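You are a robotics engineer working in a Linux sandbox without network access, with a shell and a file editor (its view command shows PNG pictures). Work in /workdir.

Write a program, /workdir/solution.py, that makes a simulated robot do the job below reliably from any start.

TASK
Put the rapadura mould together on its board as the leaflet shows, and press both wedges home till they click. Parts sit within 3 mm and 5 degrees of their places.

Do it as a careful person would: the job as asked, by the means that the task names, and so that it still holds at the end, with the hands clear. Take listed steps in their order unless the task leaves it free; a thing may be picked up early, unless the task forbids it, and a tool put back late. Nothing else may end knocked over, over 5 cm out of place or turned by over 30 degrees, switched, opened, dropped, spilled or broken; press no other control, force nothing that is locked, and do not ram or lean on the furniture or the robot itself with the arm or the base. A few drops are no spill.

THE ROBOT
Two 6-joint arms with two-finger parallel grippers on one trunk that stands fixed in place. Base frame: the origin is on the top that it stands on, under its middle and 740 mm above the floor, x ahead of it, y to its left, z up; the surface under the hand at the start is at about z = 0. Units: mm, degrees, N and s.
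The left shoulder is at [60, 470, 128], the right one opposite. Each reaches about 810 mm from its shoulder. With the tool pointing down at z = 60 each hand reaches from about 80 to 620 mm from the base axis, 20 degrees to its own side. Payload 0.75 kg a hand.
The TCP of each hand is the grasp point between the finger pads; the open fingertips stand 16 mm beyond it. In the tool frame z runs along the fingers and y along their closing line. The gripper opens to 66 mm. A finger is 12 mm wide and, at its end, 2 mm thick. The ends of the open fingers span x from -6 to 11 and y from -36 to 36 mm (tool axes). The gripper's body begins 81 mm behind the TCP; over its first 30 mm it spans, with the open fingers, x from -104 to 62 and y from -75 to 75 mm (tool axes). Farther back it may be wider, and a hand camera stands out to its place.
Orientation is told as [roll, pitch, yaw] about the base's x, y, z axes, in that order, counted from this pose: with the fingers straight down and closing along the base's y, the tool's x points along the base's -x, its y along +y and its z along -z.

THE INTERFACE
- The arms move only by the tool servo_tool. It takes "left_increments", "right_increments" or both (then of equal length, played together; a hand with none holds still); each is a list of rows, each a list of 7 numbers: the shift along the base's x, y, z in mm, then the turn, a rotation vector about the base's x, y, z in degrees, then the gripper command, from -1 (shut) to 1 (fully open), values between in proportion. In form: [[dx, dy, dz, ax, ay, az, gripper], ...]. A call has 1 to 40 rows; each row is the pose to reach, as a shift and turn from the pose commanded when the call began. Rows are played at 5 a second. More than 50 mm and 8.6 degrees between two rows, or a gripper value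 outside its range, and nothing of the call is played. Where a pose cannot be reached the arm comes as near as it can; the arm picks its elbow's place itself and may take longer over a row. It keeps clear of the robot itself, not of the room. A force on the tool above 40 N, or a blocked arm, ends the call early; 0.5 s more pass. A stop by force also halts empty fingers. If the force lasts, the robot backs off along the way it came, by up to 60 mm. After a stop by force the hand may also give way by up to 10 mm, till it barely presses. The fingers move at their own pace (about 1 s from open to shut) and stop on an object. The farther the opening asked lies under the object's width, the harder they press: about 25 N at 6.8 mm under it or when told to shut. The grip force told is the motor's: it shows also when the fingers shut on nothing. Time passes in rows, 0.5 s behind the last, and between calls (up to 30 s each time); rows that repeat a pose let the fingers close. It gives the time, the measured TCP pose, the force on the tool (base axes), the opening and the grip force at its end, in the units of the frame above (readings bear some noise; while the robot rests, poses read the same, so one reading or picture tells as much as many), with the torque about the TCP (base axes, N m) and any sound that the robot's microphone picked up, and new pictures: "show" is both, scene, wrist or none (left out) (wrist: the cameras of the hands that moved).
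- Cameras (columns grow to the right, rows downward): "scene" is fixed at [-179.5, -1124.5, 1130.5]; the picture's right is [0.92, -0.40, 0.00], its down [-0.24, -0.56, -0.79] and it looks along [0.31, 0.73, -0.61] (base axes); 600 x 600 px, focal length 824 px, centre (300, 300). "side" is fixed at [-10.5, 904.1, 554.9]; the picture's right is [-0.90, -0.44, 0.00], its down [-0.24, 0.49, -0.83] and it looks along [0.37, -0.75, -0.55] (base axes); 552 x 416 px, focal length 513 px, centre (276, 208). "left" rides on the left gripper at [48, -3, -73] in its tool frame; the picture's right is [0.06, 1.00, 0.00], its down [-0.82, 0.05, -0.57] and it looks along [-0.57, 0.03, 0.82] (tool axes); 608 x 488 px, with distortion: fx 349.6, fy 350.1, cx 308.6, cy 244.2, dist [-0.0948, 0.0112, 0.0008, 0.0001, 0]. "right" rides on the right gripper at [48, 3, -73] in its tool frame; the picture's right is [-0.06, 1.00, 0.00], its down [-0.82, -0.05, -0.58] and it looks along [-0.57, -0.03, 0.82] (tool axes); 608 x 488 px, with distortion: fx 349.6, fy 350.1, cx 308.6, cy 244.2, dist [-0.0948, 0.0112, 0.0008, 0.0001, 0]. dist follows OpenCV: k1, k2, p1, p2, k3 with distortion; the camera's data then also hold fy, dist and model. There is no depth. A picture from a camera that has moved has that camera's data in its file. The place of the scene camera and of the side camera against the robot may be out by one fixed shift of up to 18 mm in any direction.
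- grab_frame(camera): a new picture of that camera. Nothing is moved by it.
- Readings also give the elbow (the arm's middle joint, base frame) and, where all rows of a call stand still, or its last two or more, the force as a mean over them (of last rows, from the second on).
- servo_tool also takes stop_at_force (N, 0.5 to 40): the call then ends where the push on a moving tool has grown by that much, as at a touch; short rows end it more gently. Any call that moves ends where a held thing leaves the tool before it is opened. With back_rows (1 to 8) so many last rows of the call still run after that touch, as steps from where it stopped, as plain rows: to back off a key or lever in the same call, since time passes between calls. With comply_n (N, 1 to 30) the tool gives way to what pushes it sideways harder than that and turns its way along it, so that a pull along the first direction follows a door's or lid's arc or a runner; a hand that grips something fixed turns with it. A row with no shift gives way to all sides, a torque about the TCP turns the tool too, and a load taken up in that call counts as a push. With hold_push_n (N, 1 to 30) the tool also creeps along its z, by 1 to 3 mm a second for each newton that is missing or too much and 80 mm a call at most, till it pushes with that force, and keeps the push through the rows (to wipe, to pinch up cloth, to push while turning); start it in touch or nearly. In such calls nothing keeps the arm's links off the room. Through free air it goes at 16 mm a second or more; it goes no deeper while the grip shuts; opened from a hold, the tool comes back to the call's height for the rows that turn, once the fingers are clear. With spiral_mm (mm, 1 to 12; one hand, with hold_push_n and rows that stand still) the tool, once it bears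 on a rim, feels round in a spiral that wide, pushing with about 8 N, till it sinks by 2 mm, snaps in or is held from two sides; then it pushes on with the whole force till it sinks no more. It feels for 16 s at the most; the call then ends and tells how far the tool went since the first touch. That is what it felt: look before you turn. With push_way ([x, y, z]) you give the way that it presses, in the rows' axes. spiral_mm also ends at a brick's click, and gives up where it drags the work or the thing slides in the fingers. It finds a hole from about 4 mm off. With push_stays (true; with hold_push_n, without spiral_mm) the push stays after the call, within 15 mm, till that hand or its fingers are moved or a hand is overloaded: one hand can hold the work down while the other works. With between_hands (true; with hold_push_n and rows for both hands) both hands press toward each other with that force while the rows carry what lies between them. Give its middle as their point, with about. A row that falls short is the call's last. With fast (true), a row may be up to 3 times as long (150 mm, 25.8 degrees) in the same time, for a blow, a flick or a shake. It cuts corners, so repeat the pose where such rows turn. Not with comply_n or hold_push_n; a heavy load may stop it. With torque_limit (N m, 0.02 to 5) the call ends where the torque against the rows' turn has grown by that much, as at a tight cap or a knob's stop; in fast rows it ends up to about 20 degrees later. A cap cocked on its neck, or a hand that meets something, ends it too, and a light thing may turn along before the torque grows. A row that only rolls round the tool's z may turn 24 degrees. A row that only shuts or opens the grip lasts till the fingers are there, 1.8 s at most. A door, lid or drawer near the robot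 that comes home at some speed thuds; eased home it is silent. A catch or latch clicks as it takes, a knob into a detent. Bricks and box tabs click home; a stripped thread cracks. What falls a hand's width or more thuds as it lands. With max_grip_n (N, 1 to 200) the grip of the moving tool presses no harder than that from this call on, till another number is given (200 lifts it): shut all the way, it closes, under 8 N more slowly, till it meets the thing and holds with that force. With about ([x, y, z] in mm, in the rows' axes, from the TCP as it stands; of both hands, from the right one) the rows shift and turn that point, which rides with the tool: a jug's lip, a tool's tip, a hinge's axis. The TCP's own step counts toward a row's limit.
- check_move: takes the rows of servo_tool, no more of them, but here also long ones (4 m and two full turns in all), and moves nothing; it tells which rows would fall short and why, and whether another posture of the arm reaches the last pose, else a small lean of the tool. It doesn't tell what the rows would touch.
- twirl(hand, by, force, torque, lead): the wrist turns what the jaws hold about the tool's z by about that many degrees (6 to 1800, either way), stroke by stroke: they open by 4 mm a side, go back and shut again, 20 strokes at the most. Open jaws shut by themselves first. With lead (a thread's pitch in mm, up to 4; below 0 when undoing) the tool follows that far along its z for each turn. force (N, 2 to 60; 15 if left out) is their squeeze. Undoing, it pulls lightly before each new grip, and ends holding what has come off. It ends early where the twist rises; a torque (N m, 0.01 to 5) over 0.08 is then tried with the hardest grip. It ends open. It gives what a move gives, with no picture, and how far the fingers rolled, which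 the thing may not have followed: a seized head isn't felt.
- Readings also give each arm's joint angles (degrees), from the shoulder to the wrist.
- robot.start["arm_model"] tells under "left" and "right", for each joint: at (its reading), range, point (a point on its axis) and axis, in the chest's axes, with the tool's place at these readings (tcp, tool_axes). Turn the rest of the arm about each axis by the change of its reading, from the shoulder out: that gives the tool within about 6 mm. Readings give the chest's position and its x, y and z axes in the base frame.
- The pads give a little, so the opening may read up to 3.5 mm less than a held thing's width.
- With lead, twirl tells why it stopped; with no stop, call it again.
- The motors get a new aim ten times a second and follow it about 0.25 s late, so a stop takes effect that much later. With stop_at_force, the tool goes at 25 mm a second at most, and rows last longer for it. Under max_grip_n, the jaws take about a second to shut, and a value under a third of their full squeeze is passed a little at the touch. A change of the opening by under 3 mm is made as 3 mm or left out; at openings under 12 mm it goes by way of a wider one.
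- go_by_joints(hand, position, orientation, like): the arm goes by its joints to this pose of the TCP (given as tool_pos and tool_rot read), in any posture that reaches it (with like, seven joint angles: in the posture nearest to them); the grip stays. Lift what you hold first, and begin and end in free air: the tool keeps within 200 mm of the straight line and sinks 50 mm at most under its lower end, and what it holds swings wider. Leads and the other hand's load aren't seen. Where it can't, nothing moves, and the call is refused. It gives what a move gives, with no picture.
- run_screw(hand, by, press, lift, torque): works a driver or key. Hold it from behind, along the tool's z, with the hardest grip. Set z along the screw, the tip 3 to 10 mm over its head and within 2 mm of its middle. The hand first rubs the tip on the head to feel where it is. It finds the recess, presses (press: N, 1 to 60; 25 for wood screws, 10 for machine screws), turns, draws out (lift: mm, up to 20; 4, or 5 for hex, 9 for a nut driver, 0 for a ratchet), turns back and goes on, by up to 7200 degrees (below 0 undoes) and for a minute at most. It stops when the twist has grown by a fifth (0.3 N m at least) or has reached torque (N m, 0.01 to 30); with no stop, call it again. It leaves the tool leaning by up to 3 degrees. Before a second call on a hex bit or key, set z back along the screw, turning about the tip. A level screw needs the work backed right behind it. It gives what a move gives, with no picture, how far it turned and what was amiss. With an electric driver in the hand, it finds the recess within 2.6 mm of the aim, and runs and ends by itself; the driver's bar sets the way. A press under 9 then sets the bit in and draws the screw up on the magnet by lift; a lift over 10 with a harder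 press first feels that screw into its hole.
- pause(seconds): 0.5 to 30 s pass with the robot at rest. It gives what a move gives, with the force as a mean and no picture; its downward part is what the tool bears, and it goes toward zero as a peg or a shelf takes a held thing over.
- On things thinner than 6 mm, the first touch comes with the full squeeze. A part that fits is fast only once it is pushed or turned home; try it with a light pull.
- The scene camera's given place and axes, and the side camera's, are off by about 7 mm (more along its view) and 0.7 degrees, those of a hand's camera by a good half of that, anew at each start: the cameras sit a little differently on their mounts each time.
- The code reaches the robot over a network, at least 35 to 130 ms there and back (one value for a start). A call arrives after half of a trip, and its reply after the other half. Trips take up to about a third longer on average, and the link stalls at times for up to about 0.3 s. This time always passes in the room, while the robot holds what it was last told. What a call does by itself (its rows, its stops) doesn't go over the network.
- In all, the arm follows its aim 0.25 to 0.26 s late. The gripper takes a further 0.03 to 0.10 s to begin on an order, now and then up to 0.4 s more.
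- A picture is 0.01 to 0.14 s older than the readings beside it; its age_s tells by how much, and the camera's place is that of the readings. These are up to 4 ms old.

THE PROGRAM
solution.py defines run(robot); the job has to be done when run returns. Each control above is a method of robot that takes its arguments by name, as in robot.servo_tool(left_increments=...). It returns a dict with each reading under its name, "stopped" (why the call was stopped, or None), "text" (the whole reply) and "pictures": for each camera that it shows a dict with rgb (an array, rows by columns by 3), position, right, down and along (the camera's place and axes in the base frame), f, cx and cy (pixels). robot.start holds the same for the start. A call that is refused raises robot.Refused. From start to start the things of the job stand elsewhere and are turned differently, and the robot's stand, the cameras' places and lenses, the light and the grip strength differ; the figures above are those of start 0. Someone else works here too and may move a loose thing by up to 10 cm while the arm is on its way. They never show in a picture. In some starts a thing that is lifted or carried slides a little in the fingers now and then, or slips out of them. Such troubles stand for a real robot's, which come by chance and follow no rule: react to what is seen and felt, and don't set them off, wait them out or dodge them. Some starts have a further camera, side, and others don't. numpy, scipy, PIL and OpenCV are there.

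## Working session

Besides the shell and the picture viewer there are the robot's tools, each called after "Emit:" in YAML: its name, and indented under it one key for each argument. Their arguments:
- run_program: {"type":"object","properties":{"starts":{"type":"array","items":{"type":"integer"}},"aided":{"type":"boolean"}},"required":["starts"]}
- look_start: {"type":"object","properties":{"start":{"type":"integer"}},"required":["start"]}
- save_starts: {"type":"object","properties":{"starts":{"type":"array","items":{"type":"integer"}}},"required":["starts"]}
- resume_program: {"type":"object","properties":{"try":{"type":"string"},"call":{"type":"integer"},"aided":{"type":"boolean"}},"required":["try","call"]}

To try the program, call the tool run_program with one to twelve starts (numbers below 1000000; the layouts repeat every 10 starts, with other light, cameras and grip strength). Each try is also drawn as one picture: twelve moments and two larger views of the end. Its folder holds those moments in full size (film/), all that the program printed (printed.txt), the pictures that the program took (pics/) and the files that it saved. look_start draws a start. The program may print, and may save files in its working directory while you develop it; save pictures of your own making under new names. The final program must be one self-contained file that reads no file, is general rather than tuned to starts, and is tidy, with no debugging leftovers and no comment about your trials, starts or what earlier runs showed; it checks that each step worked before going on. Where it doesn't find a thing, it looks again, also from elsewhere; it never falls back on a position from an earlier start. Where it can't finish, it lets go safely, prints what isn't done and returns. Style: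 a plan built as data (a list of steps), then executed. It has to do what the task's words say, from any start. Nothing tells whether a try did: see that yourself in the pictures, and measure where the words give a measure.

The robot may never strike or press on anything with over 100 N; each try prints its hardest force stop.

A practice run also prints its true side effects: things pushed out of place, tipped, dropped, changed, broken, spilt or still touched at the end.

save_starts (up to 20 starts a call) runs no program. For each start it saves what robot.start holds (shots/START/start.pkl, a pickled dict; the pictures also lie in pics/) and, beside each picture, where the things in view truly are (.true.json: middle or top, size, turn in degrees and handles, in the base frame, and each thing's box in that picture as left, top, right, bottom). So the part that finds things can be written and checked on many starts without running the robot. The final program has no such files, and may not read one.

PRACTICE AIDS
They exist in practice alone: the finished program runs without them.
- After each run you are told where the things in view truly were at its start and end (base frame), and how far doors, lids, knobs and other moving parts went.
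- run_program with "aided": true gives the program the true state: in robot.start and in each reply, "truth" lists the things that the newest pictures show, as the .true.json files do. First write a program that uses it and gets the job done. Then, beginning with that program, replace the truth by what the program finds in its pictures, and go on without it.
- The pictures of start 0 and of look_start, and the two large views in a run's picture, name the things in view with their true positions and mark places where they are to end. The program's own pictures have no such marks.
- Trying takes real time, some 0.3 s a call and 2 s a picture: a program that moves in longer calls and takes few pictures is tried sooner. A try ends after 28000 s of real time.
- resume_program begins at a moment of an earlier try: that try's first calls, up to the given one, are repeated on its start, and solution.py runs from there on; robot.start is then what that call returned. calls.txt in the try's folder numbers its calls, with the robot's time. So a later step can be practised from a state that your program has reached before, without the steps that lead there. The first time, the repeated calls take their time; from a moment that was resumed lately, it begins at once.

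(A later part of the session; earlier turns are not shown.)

```bash
cd /workdir; cat src/p2_vision.py src/p3_arm.py
```

```text
# ---------------------------------------------------------------- pictures

def camera_pose(picture):
    axes = np.transpose([picture[key] for key in ("right", "down", "along")])
    return pose(picture["position"], squared_up(axes))


class View:
    """One picture of a hand camera. Points and poses are in the camera's axes."""

    def __init__(self, picture):
        self.rgb = cv2.GaussianBlur(picture["rgb"].astype(np.float32), (0, 0), 0.7)
        self.size = np.array(self.rgb.shape[1::-1])
        self.focal = np.array([picture["f"], picture.get("fy", picture["f"])])
        self.centre = np.array([picture["cx"], picture["cy"]]) - 0.5
        self.distortion = picture.get("dist", np.zeros(5))
        self.clear = np.pad(np.ones(self.size[::-1] - 8, np.uint8), 4)

    def project(self, points):
        x, y = (np.clip(points[..., k] / np.maximum(points[..., 2], 1e-3), -1.6, 1.6) for k in (0, 1))
        k1, k2, p1, p2, k3 = self.distortion
        r = x * x + y * y
        gain = 1 + r * (k1 + r * (k2 + r * k3))
        bent = (x * gain + 2 * p1 * x * y + p2 * (r + 2 * x * x), y * gain + 2 * p2 * x * y + p1 * (r + 2 * y * y))
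        return np.stack(bent, -1) * self.focal + self.centre

    def cover(self, outline, margin):
        """Leaves out of sight what lies within the outline, or `margin` pixels from it."""
        dense = np.concatenate(np.linspace(outline, np.roll(outline, -1, 0), 12, axis=1))
        pixels = [self.project(dense).round().astype(np.int32)]
        cv2.fillPoly(self.clear, pixels, 0)
        cv2.polylines(self.clear, pixels, True, 0, 2 * margin)

    def sees(self, points):
        column, row = np.moveaxis(np.clip(self.project(points).round().astype(int), 0, self.size - 1), -1, 0)
        return (self.clear[row, column] > 0) & (points[..., 2] > 15)

    @staticmethod
    def sample(image, pixels):
        return cv2.remap(image, pixels.astype(np.float32), None, cv2.INTER_LINEAR, borderMode=cv2.BORDER_REPLICATE)

    @cached_property
    def colours(self):
        """For each part colour, how much every pixel looks like it (-1 to 1), judged against the table."""
        tone = np.log(cv2.GaussianBlur(self.rgb, (0, 0), 0.8) + 8)
        hues = tone[..., :2] - tone[..., 1:]
        bright = hues[(self.clear > 0) & (tone[..., 1] > np.log(80))]
        table = np.array([0.1, 0.18])
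        for radius in (0.13, 0.1, 0.07):
            near = bright[norm(bright - table, axis=1) < radius]
            table = np.median(near, axis=0) if len(near) > 3000 else table
        red, yellow = np.moveaxis(hues - table, -1, 0)
        around = cv2.medianBlur(self.rgb[..., 1].astype(np.uint8), 101)
        light = tone[..., 1] - np.log(around + 8.0)
        likeness = {"brown": np.minimum((red - 0.14) / 0.05, (0.52 - red + yellow) / 0.1),
                    "yellow": np.minimum((light - 0.16) / 0.06, (yellow - red - 0.025) / 0.02),
                    "red": (red - yellow - 0.48) / 0.1}
        return {name: np.clip(values, -1, 1).astype(np.float32) for name, values in likeness.items()}

    def edge_points(self, shape, place, blockers):
        """Points on the shape's visible edges, closer together on short ones, and the edges' directions."""
        starts, spans = shape.edges[:, 0], shape.edges[:, 1] - shape.edges[:, 0]
        counts = np.ceil(norm(spans, axis=1)).astype(int)
        edge = np.repeat(np.arange(len(counts)), counts)
        index = np.concatenate([np.arange(count) + 0.5 for count in counts])
        steps = spans[edge] / counts[edge, None]
        points = starts[edge] + steps * index[:, None]
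        pitch = norm(self.project(apply(place, points + steps)) - self.project(apply(place, points)), axis=1)
        off_corners = np.minimum(index, counts[edge] - index) * pitch > 3
        chosen = np.flatnonzero(self.sees(apply(place, points)) & off_corners)
        gap = np.clip(counts[edge] * pitch / 10, shape.finest_gap, 7)
        chosen = chosen[np.diff(np.floor(np.cumsum((pitch / gap)[chosen])), prepend=-1) > 0]
        for prism in shape.prisms:
            chosen = chosen[~prism.hides(points[chosen], inv(place)[:3, 3])]
        for prism in blockers:
            chosen = chosen[~prism.hides(apply(place, points[chosen]), np.zeros(3))]
        return points[chosen], steps[chosen]

    def steps_across(self, pixels, normals, reach):
        """Offsets and clearness (0 to 1) of the colour steps along each normal."""
        offsets = np.arange(-reach - 2, reach + 2.1, 0.5)
        lines = pixels[:, None] + offsets[:, None] * normals[:, None]
        tangents = normals[:, None, ::-1] * (-1, 1)
        profile = np.mean([self.sample(self.rgb, lines + side * tangents) for side in (-3, -1.5, 0, 1.5, 3)], 0)
        slope = norm(profile[:, 3:] - profile[:, :-3], axis=2) / 1.5
        contrast = (slope / (norm(profile[:, 3:] + profile[:, :-3], axis=2) / 2 + 30))[:, 1:-1]
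        before, peak, after = slope[:, :-2], slope[:, 1:-1], slope[:, 2:]
        found = offsets[1:-4] + 0.75 + 0.25 * (before - after) / np.minimum(before - 2 * peak + after, -1e-9)
        clearness = np.where((peak > before) & (peak >= after), contrast ** 2 / (contrast ** 2 + 0.035 ** 2), 0)
        best = np.argsort(-clearness, axis=1)[:, :3 + reach // 4]
        return np.take_along_axis(found, best, 1), np.take_along_axis(clearness, best, 1)


@dataclass
class Fit:
    """A shape laid over a picture: the nudge to the guess, and how well how many edge points are met."""
    change: np.ndarray
    spread: np.ndarray
    prior: np.ndarray
    score: float = 0.0
    count: int = 0

    @property
    def support(self):
        return self.count * (self.score - 0.4)


SCATTER = np.vstack([np.zeros(6), np.random.default_rng(0).normal(size=(47, 6))])
# Rounds of a fit: number of starts, their scatter, and the first and last tolerance in pixels.
FIT_ROUNDS = ((48, 1.0, 7, 2), (24, 0.6, 5, 1.5), (1, 0, 2, 1.2), (1, 0, 1.5, 0.9))


def fit_shape(view, shape, guess, spread, blockers=()):
    """Fits the shape's edges to the picture. `spread` is the covariance of a nudge to the guess."""
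    firmness, root = inv(spread), np.linalg.cholesky(spread)
    change = np.zeros(6)
    for starts, scatter, coarse, fine in FIT_ROUNDS:
        points, directions = view.edge_points(shape, guess @ nudge(change), blockers)
        if len(points) < 8:
            return Fit(np.zeros(6), spread, spread)

        def pixels_at(six, where=points):
            return view.project(apply(guess @ nudge(six), where))

        pixels = pixels_at(change)
        normals = (pixels_at(change, points + 0.1 * directions) - pixels)[:, ::-1] * (-1, 1)
        normals /= norm(normals, axis=1, keepdims=True) + 1e-12
        slopes = np.column_stack([((pixels_at(change + 0.01 * unit) - pixels) * normals).sum(1) / 0.01
                                  for unit in np.eye(6)])
        reach = min(2.5 * coarse + 2 * scatter * np.percentile(norm(slopes @ root, axis=1), 90), 60)
        offsets, clearness = view.steps_across(pixels, normals, int(reach))
        trials = scatter * SCATTER[:starts] @ root.T
        for tolerance in np.geomspace(coarse, fine, 8):
            misses = offsets - (trials @ slopes.T)[:, :, None]
            weights = clearness * np.exp(-0.5 * (misses / tolerance) ** 2)
            aims = offsets[np.arange(len(points)), weights.argmax(2)]
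            weights = weights.max(2)
            weighted = weights[:, None] * slopes.T / (2 * tolerance) ** 2
            information = weighted @ slopes + firmness
            trials = np.linalg.solve(information, weighted @ aims[..., None] - (firmness @ change)[:, None])[..., 0]
        changes = change + trials
        best = np.argmax(weights.sum(1) / 4 - (changes @ firmness * changes).sum(1) / 2)
        change = changes[best]
    return Fit(change, inv(information[best]), spread, weights[best].mean(), len(points))


def leeway(sigmas, pivot=(0, 0, 0)):
    """The covariance of a nudge whose turns go about the pivot."""
    lever = np.eye(6)
    lever[:3, 3:] = np.radians(np.cross(pivot, np.eye(3)).T)
    return lever @ np.diag(np.square(sigmas)) @ lever.T


def colour_matches(view, camera, colour, footprint, heights, region, yaws, most):
    """Places (x, y, yaw) in the region where a body of that colour and footprint may stand."""
    pitch = np.clip(min(footprint) / 8, 2.5, 5)
    x, y = np.meshgrid(np.arange(*region[:2], pitch), np.arange(*region[2:], pitch))
    layers = [apply(inv(camera), np.dstack([x, y, np.full_like(x, z)])) for z in heights]
    filled = np.min([view.sample(view.colours[colour], view.project(layer)) * view.sees(layer) for layer in layers], 0)

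    def outside(dx, dy, yaw, size):
        along, across = turn((0, 0, -yaw))[:2, :2] @ np.stack([dx.ravel(), dy.ravel()])
        return np.maximum(np.abs(along) - size[0] / 2, np.abs(across) - size[1] / 2).reshape(dx.shape)

    half = int((norm(footprint) / 2 + 10) / pitch)
    span = np.arange(-half, half + 1) * pitch
    scores = []
    for yaw in yaws:
        distance = outside(*np.meshgrid(span, span), yaw, footprint)
        body, halo = (distance < 0) & (distance > -40), (distance > 1) & (distance < 4 * pitch)
        kernel = (body / body.sum() - 0.5 * halo / halo.sum()).astype(np.float32)
        scores.append(cv2.filter2D(filled, -1, kernel, borderType=cv2.BORDER_CONSTANT))
    score, best_yaw = np.max(scores, 0), np.asarray(yaws)[np.argmax(scores, 0)]
    matches = []
    while len(matches) < most and score.max() > 0.55:
        at = np.unravel_index(score.argmax(), score.shape)
        matches.append((x[at], y[at], best_yaw[at]))
        score[outside(x - x[at], y - y[at], best_yaw[at], np.multiply(footprint, (1.6, 1))) < 10] = 0
    return matches


# ---------------------------------------------------------------- arms

class Chain:
    """Kinematics of one arm."""
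    JOINTS = [0, 1, 3, 4, 5, 6]

    def __init__(self, model, chest):
        self.zero, self.limits, points, axes = (
            np.array(model[key], float)[self.JOINTS] for key in ("at", "range", "point", "axis"))
        self.points = points + chest
        self.axes = axes / norm(axes, axis=1, keepdims=True)
        self.tool = pose(np.add(model["tcp"], chest), squared_up(np.transpose(model["tool_axes"])))
        shoulder, elbow, wrist = self.points[[1, 2, 4]]
        self.wrist, self.span = apply(inv(self.tool), wrist), norm(elbow - shoulder) + norm(wrist - elbow)

    def forward(self, joints):
        """The tool's pose, and its change per degree of each joint."""
        link, axes, points = np.eye(4), [], []
        for axis, point, angle in zip(self.axes, self.points, joints - self.zero):
            axes.append(link[:3, :3] @ axis)
            points.append(apply(link, point))
            rotation = turn(axis * angle)
            link = link @ pose(point - rotation @ point, rotation)
        tool = link @ self.tool
        levers = np.radians(np.cross(axes, tool[:3, 3] - points))
        return tool, np.vstack([levers.T, np.transpose(axes)])

    def solve(self, goal, joints):
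        """Joint angles near the given ones that reach the goal, or None."""
        if norm(apply(goal, self.wrist) - self.points[1]) > self.span:
            return None
        joints = np.array(joints, float)
        for _ in range(40):
            tool, slopes = self.forward(joints)
            miss = difference(goal, tool)
            if norm(miss) < 0.005:
                return joints
            step = np.linalg.solve(slopes.T @ slopes + 1e-4 * np.eye(6), slopes.T @ miss)
            joints += step * min(1, 15 / np.abs(step).max())
        return None


class Friction:
    """Learns how far each joint trails its command: a sag, and a band to either side of it."""

    def __init__(self):
        self.state = np.array([[0, 0.13], [0, 0.98], [-0.28, 0.37], [0, 0.15], [-0.15, 0.28], [0, 0.14]])
        self.spread = np.array([np.diag([0.25, 0.15 * band]) ** 2 for band in self.state[:, 1]])

    @staticmethod
    def terms(sense, reach):
        return np.column_stack([np.ones(6), sense * [1, 0.36 + 0.0016 * reach, 1, 1, 1, 1]])

    def lead(self, sense, reach):
        """How far the command has to lie ahead for joints that move in the given senses."""
        shoulder_sag = np.array([0, 0.96 - 0.0045 * reach, 0, 0, 0, 0])
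        return shoulder_sag + (self.terms(sense, reach) * self.state).sum(1)

    def learn(self, lag, sense, reach, travel):
        surprise = np.clip(lag - self.lead(sense, reach), -1, 1)
        drift = 0.03 + 0.005 * min(travel, 50)
        for joint, terms in enumerate(self.terms(sense, reach)):
            spread = self.spread[joint]
            spread += np.diag([drift, 0.1 * drift]) ** 2
            if sense[joint]:
                gain = spread @ terms / (terms @ spread @ terms + 0.18 ** 2)
                self.state[joint] += gain * surprise[joint]
                spread -= np.outer(gain, terms @ spread)


class Arm:
    """Moves one hand through true poses, making up for joint friction and reading errors."""
    FULL_OPENING = 66.0
    MOST_WAIST, LEAST_ELBOW = 75.5, 22

    def __init__(self, robot, side, estimate):
        self.robot, self.side, self.estimate = robot, side, estimate
        self.chain = Chain(robot.start["arm_model"][side], np.array(robot.start["chest position"]))
        self.limits = self.chain.limits + (3, -3)
        self.limits[0, 1], self.limits[2, 0] = self.MOST_WAIST, self.LEAST_ELBOW
        self.friction = Friction()
        self.note(robot.start)
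        self.aim = self.resting_aim()
        self.mount = inv(self.reading) @ camera_pose(robot.start["pictures"][side])
        self.grip_command = 1.0
        self.view = None
        self.held = self.hold = self.last_seating = None

    def note(self, reply):
        self.reply = reply
        roll, pitch, yaw = reply[self.side + "_tool_rot"]
        self.reading = hand(*reply[self.side + "_tool_pos"], yaw, pitch, roll)
        rounded = np.array(reply[self.side + "_joint angles"])[Chain.JOINTS]
        exact = self.chain.solve(self.reading, rounded)
        self.joints = rounded if exact is None else exact
        self.opening = reply[self.side + "_opening"]
        self.force = np.array(reply[self.side + "_wrist_force"])

    @property
    def tool(self):
        return self.estimate.tool(self)

    @property
    def camera(self):
        return self.estimate.camera(self)

    def joints_for(self, goal, near=None, margin=0):
        """Readings at which the tool truly is at the goal, or None where it is out of reach."""
        offsets = self.estimate.joint_offsets(self)
        joints = self.chain.solve(goal, (self.joints if near is None else near) + offsets)
        if joints is None:
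            return None
        joints = wrapped(joints - offsets)
        low, high = self.limits.T
        return joints if np.all((joints > low + 6 * margin) & (joints < high - margin)) else None

    def reach_of(self, tool):
        return norm(tool[:2, 3] - self.chain.points[0, :2])

    def resting_aim(self):
        sag = self.friction.lead(np.zeros(6), self.reach_of(self.reading))
        return self.chain.forward(self.joints + sag)[0]

    def follow(self, path, touching=False, **options):
        """Plays the poses of the path, one a row."""
        start = rest = joints = self.joints
        sense, aims = np.zeros(6), [self.aim]
        for goal in path:
            joints = self.joints_for(goal, joints)
            if joints is None:
                raise Trouble(f"the {self.side} arm cannot reach {goal[:3, 3].round()}")
            gap = joints - rest
            sense = np.where(np.abs(gap) > 0.06, np.sign(gap), np.where(gap * sense >= 0, sense, 0))
            rest = np.where(sense != 0, joints, rest)
            command = rest + self.friction.lead(sense, self.reach_of(goal))
            aims += between(aims[-1], self.chain.forward(command)[0], 48, 8.3)
        for first in range(1, len(aims), 40):
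            if self.send(aims[first:first + 40], **options):
                break
        travel = np.abs(self.joints - start)
        self.estimate.age(self, travel)
        if not touching and not self.reply["stopped"]:
            self.friction.learn(command - self.joints, sense, self.reach_of(self.reading), travel.max())
        return self.reply["stopped"]

    def send(self, aims, **options):
        rows = [[*difference(aim, self.aim).tolist(), self.grip_command] for aim in aims]
        self.note(self.robot.servo_tool(**{self.side + "_increments": rows}, **options))
        self.aim = self.reading if self.reply["stopped"] else aims[-1]
        return self.reply["stopped"]

    def halfway(self, start, goal):
        """For a wide turn, the middle pose that keeps the wrist within its range."""
        if norm(difference(goal, start)[3:]) < 10:
            return []
        ends = [self.joints_for(end) for end in (start, goal)]
        if any(joints is None for joints in ends) or abs(ends[0][5] - ends[1][5]) < 100:
            return []
        middle = self.chain.forward(np.mean(ends, 0) + self.estimate.joint_offsets(self))[0]
        return [pose((start[:3, 3] + goal[:3, 3]) / 2, middle[:3, :3])]

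    def go(self, *goals, step=35, **options):
        """Moves in straight lines through the goals, `step` mm a row."""
        path = [self.tool]
        for goal in goals:
            for stop in (*self.halfway(path[-1], goal), goal):
                path += between(path[-1], stop, step, step / 5)
        return self.follow(path[1:] + path[-1:], **options)

    def settle(self, goal, tolerance):
        """Goes to the goal, and corrects till the readings agree with it."""
        for _ in range(4):
            if self.go(goal) or norm(difference(goal, self.tool) * (1, 1, 1, 1.5, 1.5, 1.5)) < tolerance:
                break

    def relax(self):
        """Takes the push off whatever the tool touches."""
        self.send([self.resting_aim()])

    def grip(self, opening):
        self.grip_command = 2 * opening / self.FULL_OPENING - 1
        self.send([self.aim] * 2)
```

```bash
cd /workdir; cat src/p4_estimate.py src/p5_scene.py
```

```text
# ---------------------------------------------------------------- calibration

class Estimate:
    """A Kalman filter on each arm's joint offsets and camera mount, and on the board's place."""
    FIRST = {"left": 0, "right": 12}

    def __init__(self):
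        arm = [1, 1.2, 1.2, 2.5, 2.5, 2.5, 2.5, 2.5, 5, 0.4, 0.4, 0.4]
        self.state = np.zeros(27)
        self.spread = np.diag(np.square(arm + arm + [15, 15, 3]))

    def joint_offsets(self, arm):
        return self.state[self.FIRST[arm.side]:][:6]

    def tool(self, arm):
        return arm.chain.forward(arm.joints + self.joint_offsets(arm))[0]

    def mount(self, arm):
        return arm.mount @ nudge(self.state[self.FIRST[arm.side]:][6:12])

    def camera(self, arm):
        return self.tool(arm) @ self.mount(arm)

    @property
    def board(self):
        x, y, yaw = self.state[24:]
        return placed(x, y, 0, yaw)

    def suppose_board(self, place):
        self.state[24:] = *place[:2, 3], yaw_of(place)

    def age(self, arm, travel):
        """The offsets change a little with every move."""
        joints = self.FIRST[arm.side] + np.arange(6)
        self.spread[joints, joints] += np.array([0.3, 1, 1, 1, 2, 1]) * (0.001 + 0.002 * travel + 0.0005 * travel.max())

    def fit(self, view, shape, place_now, freedom, blockers=(), learn_above=1.0):
        """Fits a shape whose pose in the camera's axes is expected at place_now().

        `freedom` is the covariance of how far the shape may lie from there for reasons of its own.
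        A fit that scores above `learn_above` also corrects the estimate.
        """
        state, guess, slopes = self.state, place_now(), []
        for unit in np.eye(len(state)):
            self.state = state + 0.02 * unit
            slopes.append(nudge_of(inv(guess) @ place_now()) / 0.02)
        self.state = state
        link = self.spread @ np.array(slopes)
        fit = fit_shape(view, shape, guess, np.transpose(slopes) @ link + freedom, blockers)
        if fit.score > learn_above and fit.count > 40:
            gain = link @ inv(fit.prior)
            self.state = state + gain @ fit.change
            self.spread = self.spread - gain @ (fit.prior - fit.spread) @ gain.T
        return fit


# ---------------------------------------------------------------- what is where

@dataclass(eq=False)
class Part:
    shape: Shape
    place: np.ndarray

    @property
    def middle(self):
        return apply(self.place, self.shape.middle)

    @property
    def spine(self):
        """Points along the middle of the part."""
        return apply(self.place, self.shape.middle + np.outer(np.linspace(-0.4, 0.4, 15), (self.shape.size[0], 0, 0)))

    @property
    def prisms(self):
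        return self.shape.moved(self.place) + (HOLDER.moved(self.place) if self.shape is WEDGE else [])


@dataclass(eq=False)
class Seat:
    """Where a part belongs, in the board's axes, and how far above that it first meets the mould."""
    shape: Shape
    place: np.ndarray
    entry: float


@dataclass
class Search:
    """How one kind of loose part is looked for."""
    heights: tuple
    foot: float
    sigmas: tuple
    yaw_step: int
    mistakes: list
    least_score: float


SEARCHES = {
    LONG: Search((4, 20, 40), 0, (8, 3, 0.3, 0.5, 0.1, 2), 3, [placed(x) for x in range(-70, 71, 23)], 0.55),
    CROSS: Search((36,), 0, (6, 3, 0.3, 0.5, 0.1, 2), 3, [placed(x) for x in range(-45, 46, 15)], 0.6),
    WEDGE: Search((42, 66), 6, (3, 3, 0.5, 1, 1.5, 12), 15,
                  [placed(10, yaw=yaw) @ placed(-10) for yaw in range(0, 360, 45)], 0.55),
}
TABLE = (0, 700, -400, 700)


class Scene:
    """What the hand cameras have found: the board, the parts seated on it and the loose ones."""

    def __init__(self, robot):
        self.robot, self.estimate = robot, Estimate()
        self.arms = {side: Arm(robot, side, self.estimate) for side in ("left", "right")}
        self.board_found = False
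        self.mould, self.filled, self.loose = BOARD, [], []
        for arm in self.arms.values():
            self.estimate.fit(View(robot.start["pictures"][arm.side]), Fingers(arm.opening),
                              lambda: inv(self.estimate.mount(arm)), leeway((0.1,) * 3 + (0.02,) * 3), learn_above=0.6)

    @property
    def board(self):
        return self.estimate.board

    def add(self, seat):
        self.filled.append(seat)
        self.mould = Shape("mould", "brown", self.mould.prisms + seat.shape.moved(seat.place))

    def prisms(self, without=None):
        """Everything that stands on the table."""
        loose = [prism for part in self.loose if part is not without for prism in part.prisms]
        return loose + (self.mould.moved(self.board) if self.board_found else [])

    def blockers(self, arm, prisms):
        """The prisms and what the hand holds, in the camera's axes."""
        held = arm.held.moved(arm.tool @ arm.hold) if arm.held else []
        to_camera = inv(arm.camera)
        return [prism.moved(to_camera) for prism in prisms + held]

    def look(self, arm):
        """Takes a picture; measures the held part and the mould in it."""
        arm.view = View(self.robot.grab_frame(camera=arm.side)["pictures"][arm.side])
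        for outline in finger_outlines(arm.opening):
            arm.view.cover(apply(inv(self.estimate.mount(arm)), outline), 7)
        if arm.held:
            self.measure_hold(arm)
        return self.measure_board(arm) if self.board_found else None

    def measure_hold(self, arm):
        """Refines how the part sits in the fingers, and follows it where it has slid."""
        guess, pads = inv(self.estimate.mount(arm)) @ arm.last_seating, apply(inv(arm.last_seating), PADS)
        still, slid = (fit_shape(arm.view, arm.held, guess, leeway(sigmas, pads))
                       for sigmas in ((0.6, 0.3, 0.6, 0.5, 0.35, 0.4), (1.2, 0.3, 3, 0.5, 3, 0.4)))
        print('      still', round(still.score, 2), still.change, 'slid', round(slid.score, 2), slid.change)
        if slid.score > max(still.score + 0.08, 0.45):
            arm.hold = arm.last_seating = arm.last_seating @ nudge(slid.change)
        elif still.score > 0.45:
            arm.hold = arm.last_seating @ nudge(still.change)

    def measure_board(self, arm):
        loose = [prism for part in self.loose for prism in part.prisms]
        return self.estimate.fit(arm.view, self.mould, lambda: inv(arm.camera) @ self.board,
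                                 leeway((0.3,) * 3 + (0.06,) * 3), self.blockers(arm, loose), learn_above=0.42)

    def find_board(self, arm):
        matches = colour_matches(arm.view, arm.camera, "brown", BOARD.size[:2], (5, 28), (100, 650, -150, 450),
                                 range(-120, -59, 2), 1)
        for x, y, yaw in matches:
            self.estimate.suppose_board(placed(x, y, 0, yaw))
            self.board_found = self.measure_board(arm).score > 0.5
        return self.board_found

    def measure(self, arm, shape, guesses, freedom, prisms, learn_above=1.0):
        """Where the last picture shows a part that is about at one of the guesses, and the fit."""
        blockers = self.blockers(arm, prisms)

        def fit_at(guess, learn_above=1.0):
            holder = self.blockers(arm, HOLDER.moved(guess)) if shape is WEDGE and guess[2, 3] < 10 else []
            return self.estimate.fit(arm.view, shape, lambda: inv(arm.camera) @ guess, freedom,
                                     blockers + holder, learn_above)

        best = max(guesses, key=lambda guess: fit_at(guess).support) if len(guesses) > 1 else guesses[0]
        fit = fit_at(best, learn_above)
        return best @ nudge(freedom @ inv(fit.prior) @ fit.change), fit

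    def on_board(self, point):
        return np.all(np.abs(apply(inv(self.board), point)[:2]) < BOARD.high[:2] + 8)

    def spot(self, arm, shape):
        """Notes the loose parts of one kind that the last picture shows whole."""
        search = SEARCHES[shape]
        for x, y, yaw in colour_matches(arm.view, arm.camera, shape.colour, shape.size[:2], search.heights, TABLE,
                                        range(0, 180, search.yaw_step), 8):
            if self.on_board((x, y, 0)):
                continue
            guess = placed(x, y, search.foot, yaw) @ placed(-shape.middle[0])
            place, fit = self.measure(arm, shape, [guess @ mistake for mistake in search.mistakes],
                                      leeway(search.sigmas, shape.middle * (1, 1, 0)), self.mould.moved(self.board))
            part = Part(shape, place)
            known = any(prism.distance(part.spine) < 2 for prism in self.prisms())
            if fit.score > search.least_score and fit.count > 25 and not known:
                self.loose.append(part)

    def confirm(self, arm, part):
        """Measures a loose part again, from near. False where it is not there any more."""
        search = SEARCHES[part.shape]
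        freedom = leeway(np.minimum(search.sigmas, 5), part.shape.middle * (1, 1, 0))
        place, fit = self.measure(arm, part.shape, [part.place @ mistake for mistake in [np.eye(4), *search.mistakes]],
                                  freedom, self.prisms(without=part), learn_above=0.6)
        if fit.score > search.least_score:
            part.place = place
        return fit.score > search.least_score

    def misfit(self, arm, seat):
        """How the part in the seat lies off it (a nudge), or None where the picture shows none there."""
        goal = self.board @ seat.place
        pitch = 4 if seat.shape is WEDGE else 1.5
        guesses = [shifted(goal, z=lift) for lift in np.arange(0, seat.entry + 1, 9)]
        place, fit = self.measure(arm, seat.shape, guesses, leeway((1.5, 1, 3, 2.5, pitch, 0.7)), self.prisms())
        return nudge_of(inv(goal) @ place) if fit.score > 0.45 else None
```

```bash
cd /workdir; cat src/p6_grasp.py src/p7_job.py src/logger.py
```

```text
# ---------------------------------------------------------------- grasps

def hand_points(opening):
    """Points on the fingers, the camera and the gripper's body, in tool axes."""
    fingers = [(x, side * (opening / 2 + y), FINGERTIP - up) for up in np.arange(0, 70, 4.0) for side in (1, -1)
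               for x in np.linspace(-4 - 0.35 * up, 9 + 0.2 * up, 4) for y in (0, 2 + 0.46 * up)]
    camera = [(x, y, z) for x, z in ((40, -72), (65, -61), (78, -80)) for y in range(-24, 25, 8)]
    body = [(x, y, -81) for x in np.linspace(-104, 62, 18) for y in np.linspace(-75, 75, 16)]
    return np.array(fingers + camera + body)


def clearance(points, prisms):
    return min([points[:, 2].min()] + [prism.distance(points) for prism in prisms])


@dataclass
class Grasp:
    """A way to take a part: the tool's pose in the part's axes before and after the fingers shut."""
    open_pose: np.ndarray
    shut_pose: np.ndarray
    opening: float
    cost: float


def grasps(shape):
    """All grasps of an upright part across its y, the best first."""
    if shape is WEDGE:
        depth, opening, choices = 22, 46, product((0, 180), (10,), (-25, -15, -32, 0, 15, 25), (0,))
    else:
        offsets = (0, 15, -15, 30, -30) if shape is LONG else (33, -33, 45, -45, 60, -60)
        depth, opening = 22 if shape is LONG else 19, 28
        choices = product((0, 180), offsets, (0, 8, -8, 15, -15, 22, -22, 28, -28), (0, 7, -7, 13, -13))
    found = []
    for flip, offset, lean, roll in choices:
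        pads = placed(offset, 0, shape.high[2] - depth + FINGERTIP - PADS[2], flip, -lean)
        to_tool = DOWN @ pose(-PADS)
        cost = abs(offset) / 10 + (lean / 12) ** 2 + abs(roll)
        found.append(Grasp(pads @ placed(roll=roll) @ to_tool, pads @ to_tool, opening + abs(roll) / 2, cost))
    return sorted(found, key=lambda grasp: grasp.cost)


# ---------------------------------------------------------------- the job

PARKED = {"left": hand(260, 420, 240), "right": hand(260, -400, 240)}
LIFT = 45
CARRY_HEIGHT = 100
SAFE_HEIGHT = 145


class Job:
    """The steps of the job."""

    def __init__(self, robot):
        self.robot, self.scene = robot, Scene(robot)
        self.left, self.right = self.scene.arms["left"], self.scene.arms["right"]

    # ------------------------------------------------------------ moving about

    def move(self, arm, *goals, **options):
        stopped = arm.go(*goals, **options)
        if stopped:
            raise Trouble(f"the {arm.side} arm was stopped: {stopped}")

    def raised(self, arm, tool, height=SAFE_HEIGHT):
        """A pose above the given one that is clear of all parts, drawn in towards the shoulder if need be."""
        inward = arm.chain.points[0] - tool[:3, 3]
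        inward = inward[:2] / norm(inward[:2])
        for pull in range(0, 100, 10):
            high = shifted(tool, *(pull * inward), max(height - tool[2, 3], 0))
            if arm.joints_for(high, margin=0.5) is not None:
                break
        return high

    def travel(self, arm, goal):
        """Takes the empty hand over all parts to the goal, with the other hand out of the way."""
        other = self.left if arm is self.right else self.right
        if norm(other.tool[:3, 3] - PARKED[other.side][:3, 3]) > 30:
            self.move(other, self.raised(other, other.tool), PARKED[other.side], step=42)
        self.move(arm, self.raised(arm, arm.tool), self.raised(arm, goal), goal, step=42)

    def view(self, arm, goal):
        self.travel(arm, goal)
        return self.scene.look(arm)

    def steer(self, arm, goal_now, miss_of, tolerance):
        """Goes to a pose that is known better with every picture, till the picture agrees."""
        for _ in range(5):
            arm.settle(goal_now(), tolerance)
            self.scene.look(arm)
            print('   steer', np.round(miss_of(), 2))
            if miss_of() < tolerance:
                return
        if miss_of() > 3 * tolerance:
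            raise Trouble(f"the {arm.side} hand does not come to its place")

    # ------------------------------------------------------------ finding things

    def find_board(self):
        for goal in (hand(360, 300, 230, -90), hand(300, 170, 280), hand(380, 250, 300, -90, 10)):
            self.view(self.left, goal)
            if self.scene.find_board(self.left):
                break
        else:
            raise Trouble("the board is not to be seen")
        for arm, goal in ((self.left, hand(-80, 0, 140)), (self.left, hand(-20, 0, 170, 90)),
                          (self.right, hand(200, 0, 170, 180)), (self.right, hand(150, 20, 170, 0, 15))):
            self.view(arm, self.scene.board @ goal)

    def survey(self, shape):
        """Looks till all parts of a kind that are not seated yet have been seen."""
        scene = self.scene
        scene.loose = [part for part in scene.loose if part.shape is not shape]
        wanted = sum(seat.shape is shape and seat not in scene.filled for seat in SEATS)
        for side, goal in SEARCHES[shape].views:
            self.view(scene.arms[side], goal)
            scene.spot(scene.arms[side], shape)
            parts = [part for part in scene.loose if part.shape is shape]
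            if len(parts) >= wanted:
                break
        print('  found', shape.name, [(*part.middle[:2].round(), round(yaw_of(part.place))) for part in parts])
        if not parts:
            raise Trouble(f"no loose {shape.name} is to be seen")
        return parts

    # ------------------------------------------------------------ taking a part

    def can_use(self, arm, tool, rise):
        joints = arm.joints_for(tool, margin=1)
        return joints is not None and arm.joints_for(shifted(tool, z=rise), joints, margin=1) is not None

    def choose(self, arm, parts, goals):
        """The best part and grasp with which the arm can bring it to one of the goals, and that goal."""
        best, least = None, np.inf
        for part in parts:
            obstacles = self.scene.prisms(without=part)
            for grasp in grasps(part.shape):
                if grasp.cost >= least:
                    break
                tool = part.place @ grasp.open_pose
                if not self.can_use(arm, tool, LIFT):
                    continue
                room = clearance(apply(tool, hand_points(grasp.opening)), obstacles)
                for goal in goals:
                    there = goal @ grasp.shut_pose
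                    swing = abs(wrapped(yaw_of(there @ DOWN) - (yaw_of(tool @ DOWN))))
                    cost = grasp.cost + max(8 - room, 0) ** 2 / 4 + swing / 200 + self.awkwardness(arm, there)
                    if cost < least and self.can_use(arm, there, 50):
                        best, least = (part, grasp, goal), cost
        return best, least

    def awkwardness(self, arm, tool):
        """Less where the camera is on the shoulder's side of the hand."""
        outward = tool[:2, 3] - arm.chain.points[0, :2]
        return 1 + tool[:2, 0] @ outward / norm(outward)

    def take(self, arm, part, grasp):
        scene = self.scene
        arm.grip_command = 2 * grasp.opening / arm.FULL_OPENING - 1
        self.travel(arm, shifted(part.place @ grasp.open_pose, z=LIFT))
        for lift in (LIFT, 32, 32, 32):
            arm.settle(shifted(part.place @ grasp.open_pose, z=lift), 1.5)
            scene.look(arm)
            if not scene.confirm(arm, part):
                raise Trouble(f"the {part.shape.name} is not where it was")
            miss = difference(shifted(part.place @ grasp.open_pose, z=lift), arm.tool)
            print('   take', lift, miss)
            if norm(miss[:2]) < 2.5:
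                break
        self.move(arm, part.place @ grasp.open_pose, step=8, stop_at_force=20)
        arm.settle(part.place @ grasp.open_pose, 1.2)
        hold = inv(arm.tool) @ part.place
        arm.grip(0)
        print('   gripped', arm.opening, difference(part.place @ grasp.open_pose, arm.tool))
        if abs(arm.opening - part.shape.size[1]) > 4:
            raise Trouble(f"the fingers did not shut on the {part.shape.name}")
        ideal = inv(grasp.shut_pose)
        arm.held, arm.hold = part.shape, shifted(ideal, *(hold[:3, 3] - inv(grasp.open_pose)[:3, 3]) * (1, 0, 1))
        scene.loose.remove(part)
        start = arm.tool
        self.move(arm, shifted(start, z=20), step=7)
        self.move(arm, shifted(start, z=LIFT), self.raised(arm, shifted(start, z=CARRY_HEIGHT - part.place[2, 3]), 0), step=20)
        scene.look(arm)
        print('   hold', nudge_of(grasp.shut_pose @ arm.hold))

    def carry(self, arm, goal):
        """Brings the held part over the goal, keeping it away from the leaflet behind the board."""
        place = arm.tool @ arm.hold
        back = shifted(place, x=min(self.scene.board[0, 3] + 30 - place[0, 3], 0))
        over = shifted(goal, z=max(CARRY_HEIGHT - goal[2, 3], 0))
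        self.move(arm, *(stop @ inv(arm.hold) for stop in (back, over)), step=25)

    def let_go(self, arm):
        arm.relax()
        arm.grip(arm.held.size[1] + 14)
        arm.held = None
        self.move(arm, shifted(arm.tool, z=35), step=10)

    # ------------------------------------------------------------ seating a part

    def insert(self, arm, seat, flip):
        scene = self.scene

        def tool_at(lift, along=0):
            return shifted(scene.board @ seat.place @ placed(along) @ flip, z=lift) @ inv(arm.hold)

        hold = arm.hold

        def off():
            return nudge_of(inv(scene.board @ seat.place) @ arm.tool @ arm.hold @ flip)

        def miss():
            foot = seat.shape.corners[seat.shape.corners[:, 2] == 0]
            return norm((apply(nudge(off()), foot) - foot)[:, :2], axis=1).max()

        self.carry(arm, shifted(scene.board @ seat.place @ flip, z=seat.entry + 30))
        scene.look(arm)
        print('   hold', nudge_of(inv(hold) @ arm.hold))
        self.steer(arm, lambda: tool_at(seat.entry + 7), miss, 1.0)
        print('   above', off())
        if seat.shape is LONG:
            arm.go(tool_at(-3), step=4, touching=True)
            print('   down', off(), arm.force)
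            arm.go(tool_at(-3, 3), tool_at(-3, -3), tool_at(-3), step=2, touching=True)
            print('   wiggled', off(), arm.force)
        elif seat.shape is CROSS:
            low = next(lift for lift in range(-2, 30) if clearance(
                apply(tool_at(max(lift, 0)), hand_points(12)), scene.mould.moved(scene.board)) > 1.5)
            for along in (0, 1, -1, 2, -2):
                arm.go(tool_at(22, along), step=4, touching=True)
                for _ in range(3):
                    if abs(off()[0] - along) > 0.5:
                        arm.go(tool_at(22, along), touching=True)
                print('   stage 1', off(), arm.force)
                arm.go(tool_at(max(low, 11), along), step=2, touching=True)
                scene.look(arm)
                print('   stage 2', along, low, off(), arm.force)
                if off()[2] + 66 * abs(np.radians(off()[4])) < 16:
                    break
            arm.go(tool_at(low, off()[0]), step=3, touching=True)
            print('   down', off(), arm.force)
        else:
            for lift in (20, 10, 5, 0, -5, -10, -15):
                arm.go(tool_at(lift), step=4, touching=True)
                print('   down', lift, off(), arm.force, [l for l in arm.reply['text'].split('\n') if not l.startswith(('left', 'right', 'chest', 't:'))], arm.reply['stopped'])
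        scene.look(arm)
        print('   seen', off())
        self.let_go(arm)
        scene.look(arm)
        print('   misfit', scene.misfit(arm, seat))
        if seat.shape is WEDGE:
            print(scene.misfit(arm, seat))
        scene.add(seat)

    def stage(self, parts):
        """Has the right hand stand a cross slat where the left one reaches it."""
        scene = self.scene
        best, least = None, np.inf
        for part in parts:
            obstacles = scene.prisms(without=part)
            spots = []
            for x, y, yaw in product(range(200, 330, 10), (-130, -145), (-90, -75, -105)):
                spot = placed(x, y, 0, yaw)
                line = apply(spot, [(along, 0, 18) for along in range(-80, 81, 10)])
                room = min(prism.distance(line) for prism in obstacles)
                spots.append((norm(spot[:2, 3] - (60, 470)) / 20 + max(32 - room, 0), spot))
            cost, spot = min(spots, key=lambda pair: pair[0])
            choice, more = self.choose(self.right, [part], [spot, spot @ placed(yaw=180)])
            if cost + more < least:
                best, least = choice, cost + more
        if best is None:
            raise Trouble("no cross slat can be reached")
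        part, grasp, spot = best
        arm = self.right
        print('  stage', part.middle, spot[:3, 3], nudge_of(grasp.open_pose @ DOWN))
        self.take(arm, part, grasp)
        self.carry(arm, spot)
        scene.look(arm)
        arm.settle(shifted(spot, z=10) @ inv(arm.hold), 1.5)
        arm.go(shifted(spot, z=-4) @ inv(arm.hold), step=3, touching=True)
        part.place = arm.tool @ arm.hold
        print('   set down', nudge_of(inv(spot) @ part.place))
        part.place = placed(*part.place[:2, 3], 0, yaw_of(part.place))
        self.let_go(arm)
        scene.loose.append(part)

    def fill(self, seat):
        scene = self.scene
        arm = self.right if seat.shape is WEDGE else self.left
        flips = [placed(yaw=yaw) for yaw in ((0,) if seat.shape is WEDGE else (0, 180))]
        parts = self.survey(seat.shape)
        goals = [scene.board @ seat.place @ flip for flip in flips]
        choice, cost = self.choose(arm, parts, goals)
        if seat.shape is CROSS and cost > 11:
            self.stage(parts)
            choice, cost = self.choose(arm, parts, goals)
        if choice is None:
            raise Trouble(f"no {seat.shape.name} can be reached")
        part, grasp, goal = choice
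        print('  chose', part.middle, nudge_of(grasp.open_pose @ DOWN), round(cost, 1))
        flip = next(flip for flip, one in zip(flips, goals) if one is goal)
        self.take(arm, part, grasp)
        self.insert(arm, seat, flip)

    def clear_hands(self):
        self.travel(self.left, PARKED["left"])


SEATS = ([Seat(LONG, placed(0, y, GROOVE_FLOOR), 5) for y in GROOVES]
         + [Seat(CROSS, placed(x, 0, BOARD_TOP, 90), 36) for x in (-35, 35, 105, -105)]
         + [Seat(WEDGE, placed(111.5, y, BOARD_TOP), 36) for y in (-33, 33)])

PLAN = [("find the board", Job.find_board),
        ("find the wedges", Job.survey, WEDGE),
        *((f"seat a {seat.shape.name}", Job.fill, seat) for seat in SEATS),
        ("clear the hands", Job.clear_hands)]


def run(robot):
    job = Job(robot)
    for name, step, *arguments in PLAN:
        print(name)
        step(job, *arguments)


import pickle as _pickle, traceback as _tb, builtins as _bi
_FITS=[]; _OUT=[]; _LOG=[]
def print(*a):
    s=' '.join(str(x) for x in a).replace('np.float64',''); _OUT.append(f'{len(_LOG)-1:3d} '+s)
class _Logged:
    def __init__(s, robot):
        s._r=robot; s.start=robot.start; s.Refused=robot.Refused; _LOG.append(('start',{},s._strip(robot.start)))
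    def _strip(s,o):
        o=dict(o); o['pictures']={k:{a:b for a,b in p.items() if a!='rgb'} for k,p in (o.get('pictures') or {}).items()}; return o
    def __getattr__(s,name):
        def call(**kw):
            o=getattr(s._r,name)(**kw); _LOG.append((name,kw,s._strip(o))); return o
        return call
_init=View.__init__
def _new_init(self,picture):
    _init(self,picture); self.call=len(_LOG)-1; self.pos=picture['position']
View.__init__=_new_init
_fit=fit_shape
def fit_shape(view,shape,guess,spread,blockers=()):
    f=_fit(view,shape,guess,spread,blockers); T=guess@nudge(f.change)
    P,_=view.edge_points(shape,T,blockers)
    _FITS.append(dict(call=view.call,pos=view.pos,name=getattr(shape,'name','fingers'),guess=guess,place=T,score=float(f.score),count=f.count,change=f.change,sd=np.sqrt(np.diag(f.spread)),prior=spread,px=view.project(apply(T,P)).astype(np.float16)))
    return f
_run=run
def run(robot):
    np.set_printoptions(suppress=True,linewidth=200,precision=1)
    r=_Logged(robot)
    try: _run(r)
    except Exception: print(_tb.format_exc()[-900:])
    finally:
        _pickle.dump(_LOG,open('log.pkl','wb')); _pickle.dump(_FITS,open('fits.pkl','wb')); open('out.txt','w').write('\n'.join(_OUT)+'\n')
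        _bi.print('\n'.join(_OUT[-2:])[-400:])
```

View /workdir/start0/pics/000_side.png

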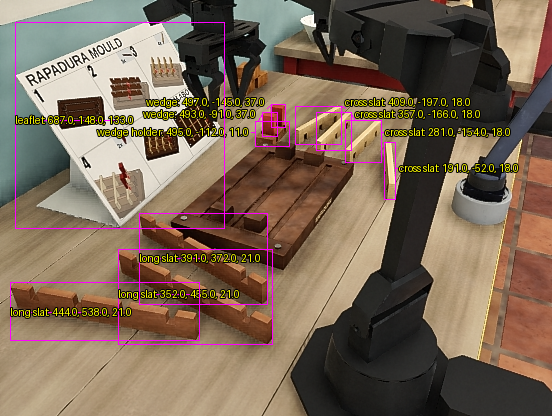

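```bash
cd /workdir; cat runs/014_start5/out.txt | cut -c1-190 | head -230; ls runs/014_start5; nproc; cat dev/replay.py dev/show.py dev/sub.py
```

```text
  0 find the board
 13 find the wedges
 15   found wedge [((461.0), (-148.0), -93), ((463.0), (-94.0), -93)]
 15 seat a long slat
 18   found long slat [((325.0), (375.0), 165), ((397.0), (521.0), 177), ((400.0), (463.0), -1)]
 18   chose [324.7 374.5  20.5] [ -3.   0.  37.   0.  -0. 180.] 0.7
 21    take 45 [ 1.9 -0.2  0.4 -0.2 -0.1  0.2]
 25    gripped 11.5 [-0.5  0.7 -0.8  0.2 -0.   0.1]
 28    hold [-0.2 -0.2 -0.9 -0.4  0.1  0.1]
 30    hold [-0.1 -0.1 -0.1 -0.3  0.1  0.1]
 35    steer 1.98
 40    steer 0.95
 40    above [ 0.9  0.1 13.5 -0.  -0.  -0. ]
 41    down [ 0.7 -0.3 -0.3 -0.  -0.   0.1] [ 2.3 -1.6 15.3]
 42    wiggled [-0.4  0.5  0.2  0.4 -0.4 -0. ] [-6.4  8.5  2. ]
 43    seen [-0.4  0.4 -0.   0.1 -0.2 -0.1]
 47    misfit [-0.3  0.   0.4  0.   0.  -0. ]
 47 seat a long slat
 51   found long slat [((399.0), (463.0), 178), ((396.0), (521.0), 177)]
 51   chose [396.  521.3  20.5] [ -3.   0.  37.   0.  -0. 180.] 0.7
 55    take 45 [ 0.7  1.2 -0.1 -0.1 -0.1  0. ]
 59    gripped 11.5 [-0.6  0.2 -0.4  0.1  0.1 -0.2]
 62    hold [ 0.5 -0.1 -0.8 -0.2  0.  -0.1]
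 64    hold [-0.  -0.1 -0.1 -0.2  0.1  0.1]
 66    steer 0.89
 66    above [-0.6  0.6 11.9 -0.1  0.2  0. ]
 67    down [ 1.   0.1 -0.4 -0.2  0.1  0.1] [ 0.7 -1.1 12.6]
 68    wiggled [ 0.9  0.5 -0.4  0.1 -0.3 -0. ] [-5.4  6.9  0.3]
 69    seen [ 1.1  0.5 -0.3 -0.  -0.3 -0. ]
 73    misfit [ 0.3  0.   0.2 -0.1  0.1  0.2]
 73 seat a long slat
 75   found long slat [((398.0), (463.0), 178)]
 75   chose [398.5 463.1  20.5] [ -3.   0.  37.   0.  -0. 180.] 0.6
 78    take 45 [ 1.2 -0.2 -0.2 -0.3  0.3 -0.3]
 81    gripped 11.5 [-0.6  0.3  0.1  0.  -0.  -0.1]
 84    hold [ 0.   0.   0.1  0.   0.2 -0. ]
 86    hold [-0.  -0.1 -0.1 -0.2  0.1  0.1]
 89    steer 0.72
 89    above [-0.4 -0.2 11.8 -0.2  0.1  0.2]
 90    down [ 1.1 -0.2 -0.3  0.1  0.  -0.1] [ 0.2  0.  11.2]
 91    wiggled [ 1.4  0.  -0.2  0.4 -0.4 -0.1] [-3.7  8.1  1.4]
 92    seen [ 1.3  0.  -0.1  0.3 -0.2 -0. ]
 96    misfit [ 0.7  0.1  0.4 -0.1  0.1  0. ]
 96 seat a cross slat
101   found cross slat [((293.0), (-142.0), 99), ((242.0), (-134.0), 92), ((192.0), (-144.0), 96), ((113.0), (-142.0), 90)]
101   chose [ 241.9 -134.4   18. ] [37.2  0.  31.5  0.   8.   0. ] 4.5
105    take 45 [ 1.1  1.9 -2.   0.4  0.3  0. ]
108    gripped 11.3 [-0.4  1.1  0.2 -0.1  0.2 -0. ]
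111    hold [ 1.   0.2 -0.5 -0.1 -0.5 -0.2]
113    hold [-0.3 -0.2  1.4  0.1  1.   0.1]
118    steer 0.71
118    above [ 0.6 -0.3 44.  -0.1  0.1 -0.1]
119    stage 1 [-0.4  0.2 20.3  0.2  0.2  0.1] [ 2.4 -1.1  3. ]
121    stage 2 0 -2 [-1.   0.1 11.7  0.3  2.2  0.2] [ 2.  -2.7  2.8]
122    down [-0.6 -0.9 -0.1 -0.1 -0.1  0.1] [ 6.7 -4.4  1.6]
123    seen [-1.5 -0.6  0.3 -0.   0.4  0.2]
127    misfit [-1.  -0.1  0.6  0.5  0.6  0.2]
127 seat a cross slat
132   found cross slat [((294.0), (-142.0), 99), ((192.0), (-144.0), 96), ((113.0), (-142.0), 90)]
132   chose [ 293.5 -142.    18. ] [38.2  0.  30.9  0.  15.   0. ] 5.7
138    take 45 [-1.1  1.8 -1.3  0.5  0.1 -0.1]
143    gripped 11.3 [ 0.7 -0.2  0.8 -0.  -0.2 -0. ]
146    hold [ 0.  -0.  -0.6 -0.1 -0.6  0.3]
148    hold [-0.7 -0.1  1.7  0.1  1.1 -0. ]
153    steer 0.63
153    above [ 0.   0.5 42.7 -0.   0.4 -0.1]
154    stage 1 [ 0.1 -1.5 23.  -0.1  0.  -0.1] [ 2.7 -1.8  3.1]
156    stage 2 0 -2 [ 1.1 -0.  11.6 -0.  -1.8 -0. ] [ 1.7 -1.8  3.2]
157    down [ 1.1 -1.4 -0.4 -0.2 -0.3 -0.1] [-8.8  8.2  3.3]
158    seen [ 0.6 -1.3  0.1 -0.3  0.3 -0.2]
162    misfit [-0.  -0.2  0.2  0.8  0.1 -0.2]
162 seat a cross slat
167   found cross slat [((192.0), (-144.0), 97), ((113.0), (-142.0), 90)]
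167   stage [ 192.  -143.6   18. ] [ 200. -130.    0.] [36.  0. 32.  0.  0.  0.]
171    take 45 [-0.2  1.9  0.   0.3 -0.1  0.1]
175    gripped 11.3 [ 0.4  1.4  0.8  0.2 -0.1 -0.1]
178    hold [ 1.1  0.   1.7 -0.  -0.   0. ]
183    set down [ 0.7 -0.9  1.1 -0.4 -0.4 -0.1]
186   chose [ 200.7 -129.1   18. ] [ 31.3  -1.1  32.3  12.5 -10.9 178.7] 11.6
190    take 45 [ 1.7 -1.3  0.2 -0.2 -0.1 -0.1]
196    gripped 11.3 [ 0.1 -0.7  3.   0.  -0.   0.1]
199    hold [-0.8  0.   4.3 -0.1  0.1  0.3]
201    hold [-0.  -0.  -0.1  0.   0.1  0. ]
205    steer 0.51
205    above [-0.4 -0.2 43.1  0.1  0.1 -0. ]
207    stage 1 [-0.3 -0.4 21.7  0.   0.  -0.1] [ 2.  -4.1 -3. ]
209    stage 2 0 -2 [-0.4 -0.3 12.  -0.4 -0.1 -0.2] [ 1.7 -0.9  2.8]
210    down [ 0.2  0.3  0.3 -0.4 -0.1  0.2] [-0.8 -0.3  8.8]
211    seen [-0.5  0.  -0.  -0.4  0.6 -0.2]
215    misfit [ 0.2  0.   1.1 -0.2 -0.1 -0.3]
215 seat a cross slat
224   found cross slat []
224 Traceback (most recent call last):
  File "solution.py", line 1126, in run
    try: _run(r)
         ~~~~^^^
  File "solution.py", line 1096, in run
    step(job, *arguments)
    ~~~~^^^^^^^^^^^^^^^^^
  File "solution.py", line 1064, in fill
    parts = self.survey(seat.shape)
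  File "solution.py", line 896, in survey
    raise Trouble(f"no loose {shape.name} is to be seen")
<run_path>.Trouble: no loose cross slat is to be seen

calls.txt
film
film.png
fits.pkl
log.pkl
looks.pkl
out.txt
pics
printed.txt
solution.py
2
"""Replays a logged run through its own solution.py; hook(S) may patch the module first."""
from lib import *
import types,tempfile
class Out(Exception): pass
def replay(d,hook=None,source=None,upto=10**9):
    log=load_log(d); S=types.ModuleType('S'); sys.modules['S']=S
    exec(compile(open(source or d+'/solution.py').read(),'sol','exec'),S.__dict__)
    class R:
        start=log[0][2]; Refused=type('Refused',(Exception,),{}); k=0
        def __getattr__(s,name):
            def call(**kw):
                R.k+=1
                if R.k>=min(len(log),upto) or log[R.k][0]!=name: raise Out(f'{R.k} {name}')
                return log[R.k][2]
            return call
    S.R=R; S.LOG=log
    if hook: hook(S)
    here=os.getcwd(); os.chdir(tempfile.mkdtemp())
    try: S.run(R())
    finally: os.chdir(here)
    return S
"""show.py rundir call[,call..] [scale] [minscore]: overlays of the fits"""
from lib import *
import cv2
d=glob.glob(f'/workdir/runs/{sys.argv[1]}*')[0]; log=load_log(d); F=pickle.load(open(d+'/fits.pkl','rb')); sc=float(sys.argv[3]) if len(sys.argv)>3 else 1
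ms=float(sys.argv[4]) if len(sys.argv)>4 else 0
pics=[k for k,e in enumerate(log) if e[2]['pictures'] and k]
calls=[]
for w in sys.argv[2].split(','):
    if '-' in w: a,b=map(int,w.split('-')); calls+=[k for k in pics if a<=k<=b]
    else: calls.append(max(k for k in pics if k<=int(w)))
ims=[]
col={'mould':(0,255,255),'board':(0,255,255),'long slat':(0,255,0),'cross slat':(60,60,255),'wedge':(255,255,255)}
for k in calls:
    p=next(iter(log[k][2]['pictures'].values())); im=(255*(p['rgb']/255.)**.7).astype(np.uint8); im=cv2.resize(im,None,fx=sc,fy=sc,interpolation=cv2.INTER_CUBIC if sc>1 else cv2.INTER_AREA); t=[]
    for f in F:
        if f['call']==k:
            t.append(f"{f['name'][0]}{f['score']:.2f}/{f['count']}")
            if f['score']<ms: continue
            for u in f['px'].astype(float): cv2.circle(im,tuple(np.round(((u+.5)*sc-.5)*16).astype(int).tolist()),9,col.get(f['name'],(255,0,255)),-1,cv2.LINE_AA,4)
    if 'scene' not in log[k][2]['pictures']: im=np.ascontiguousarray(im[::-1,::-1])
    cv2.putText(im,f'{k} '+' '.join(t),(4,14),0,.42,(255,255,0),1,cv2.LINE_AA); ims.append(Image.fromarray(im))
tile(ims,'v/m.png',min(len(ims),max(1,int(1900/(608*sc)))))
def sub(f,a,b):
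    f='/workdir/src/'+f+'.py'; s=open(f).read(); assert s.count(a)==1,(f,s.count(a),a); open(f,'w').write(s.replace(a,b))
def cut(f,a,b,new):
    """replace from marker a up to (not including) marker b"""
    f='/workdir/src/'+f+'.py'; s=open(f).read(); assert s.count(a)==1,(f,s.count(a),a); i=s.index(a); j=s.index(b,i+1) if b else len(s); open(f,'w').write(s[:i]+new+s[j:])
```

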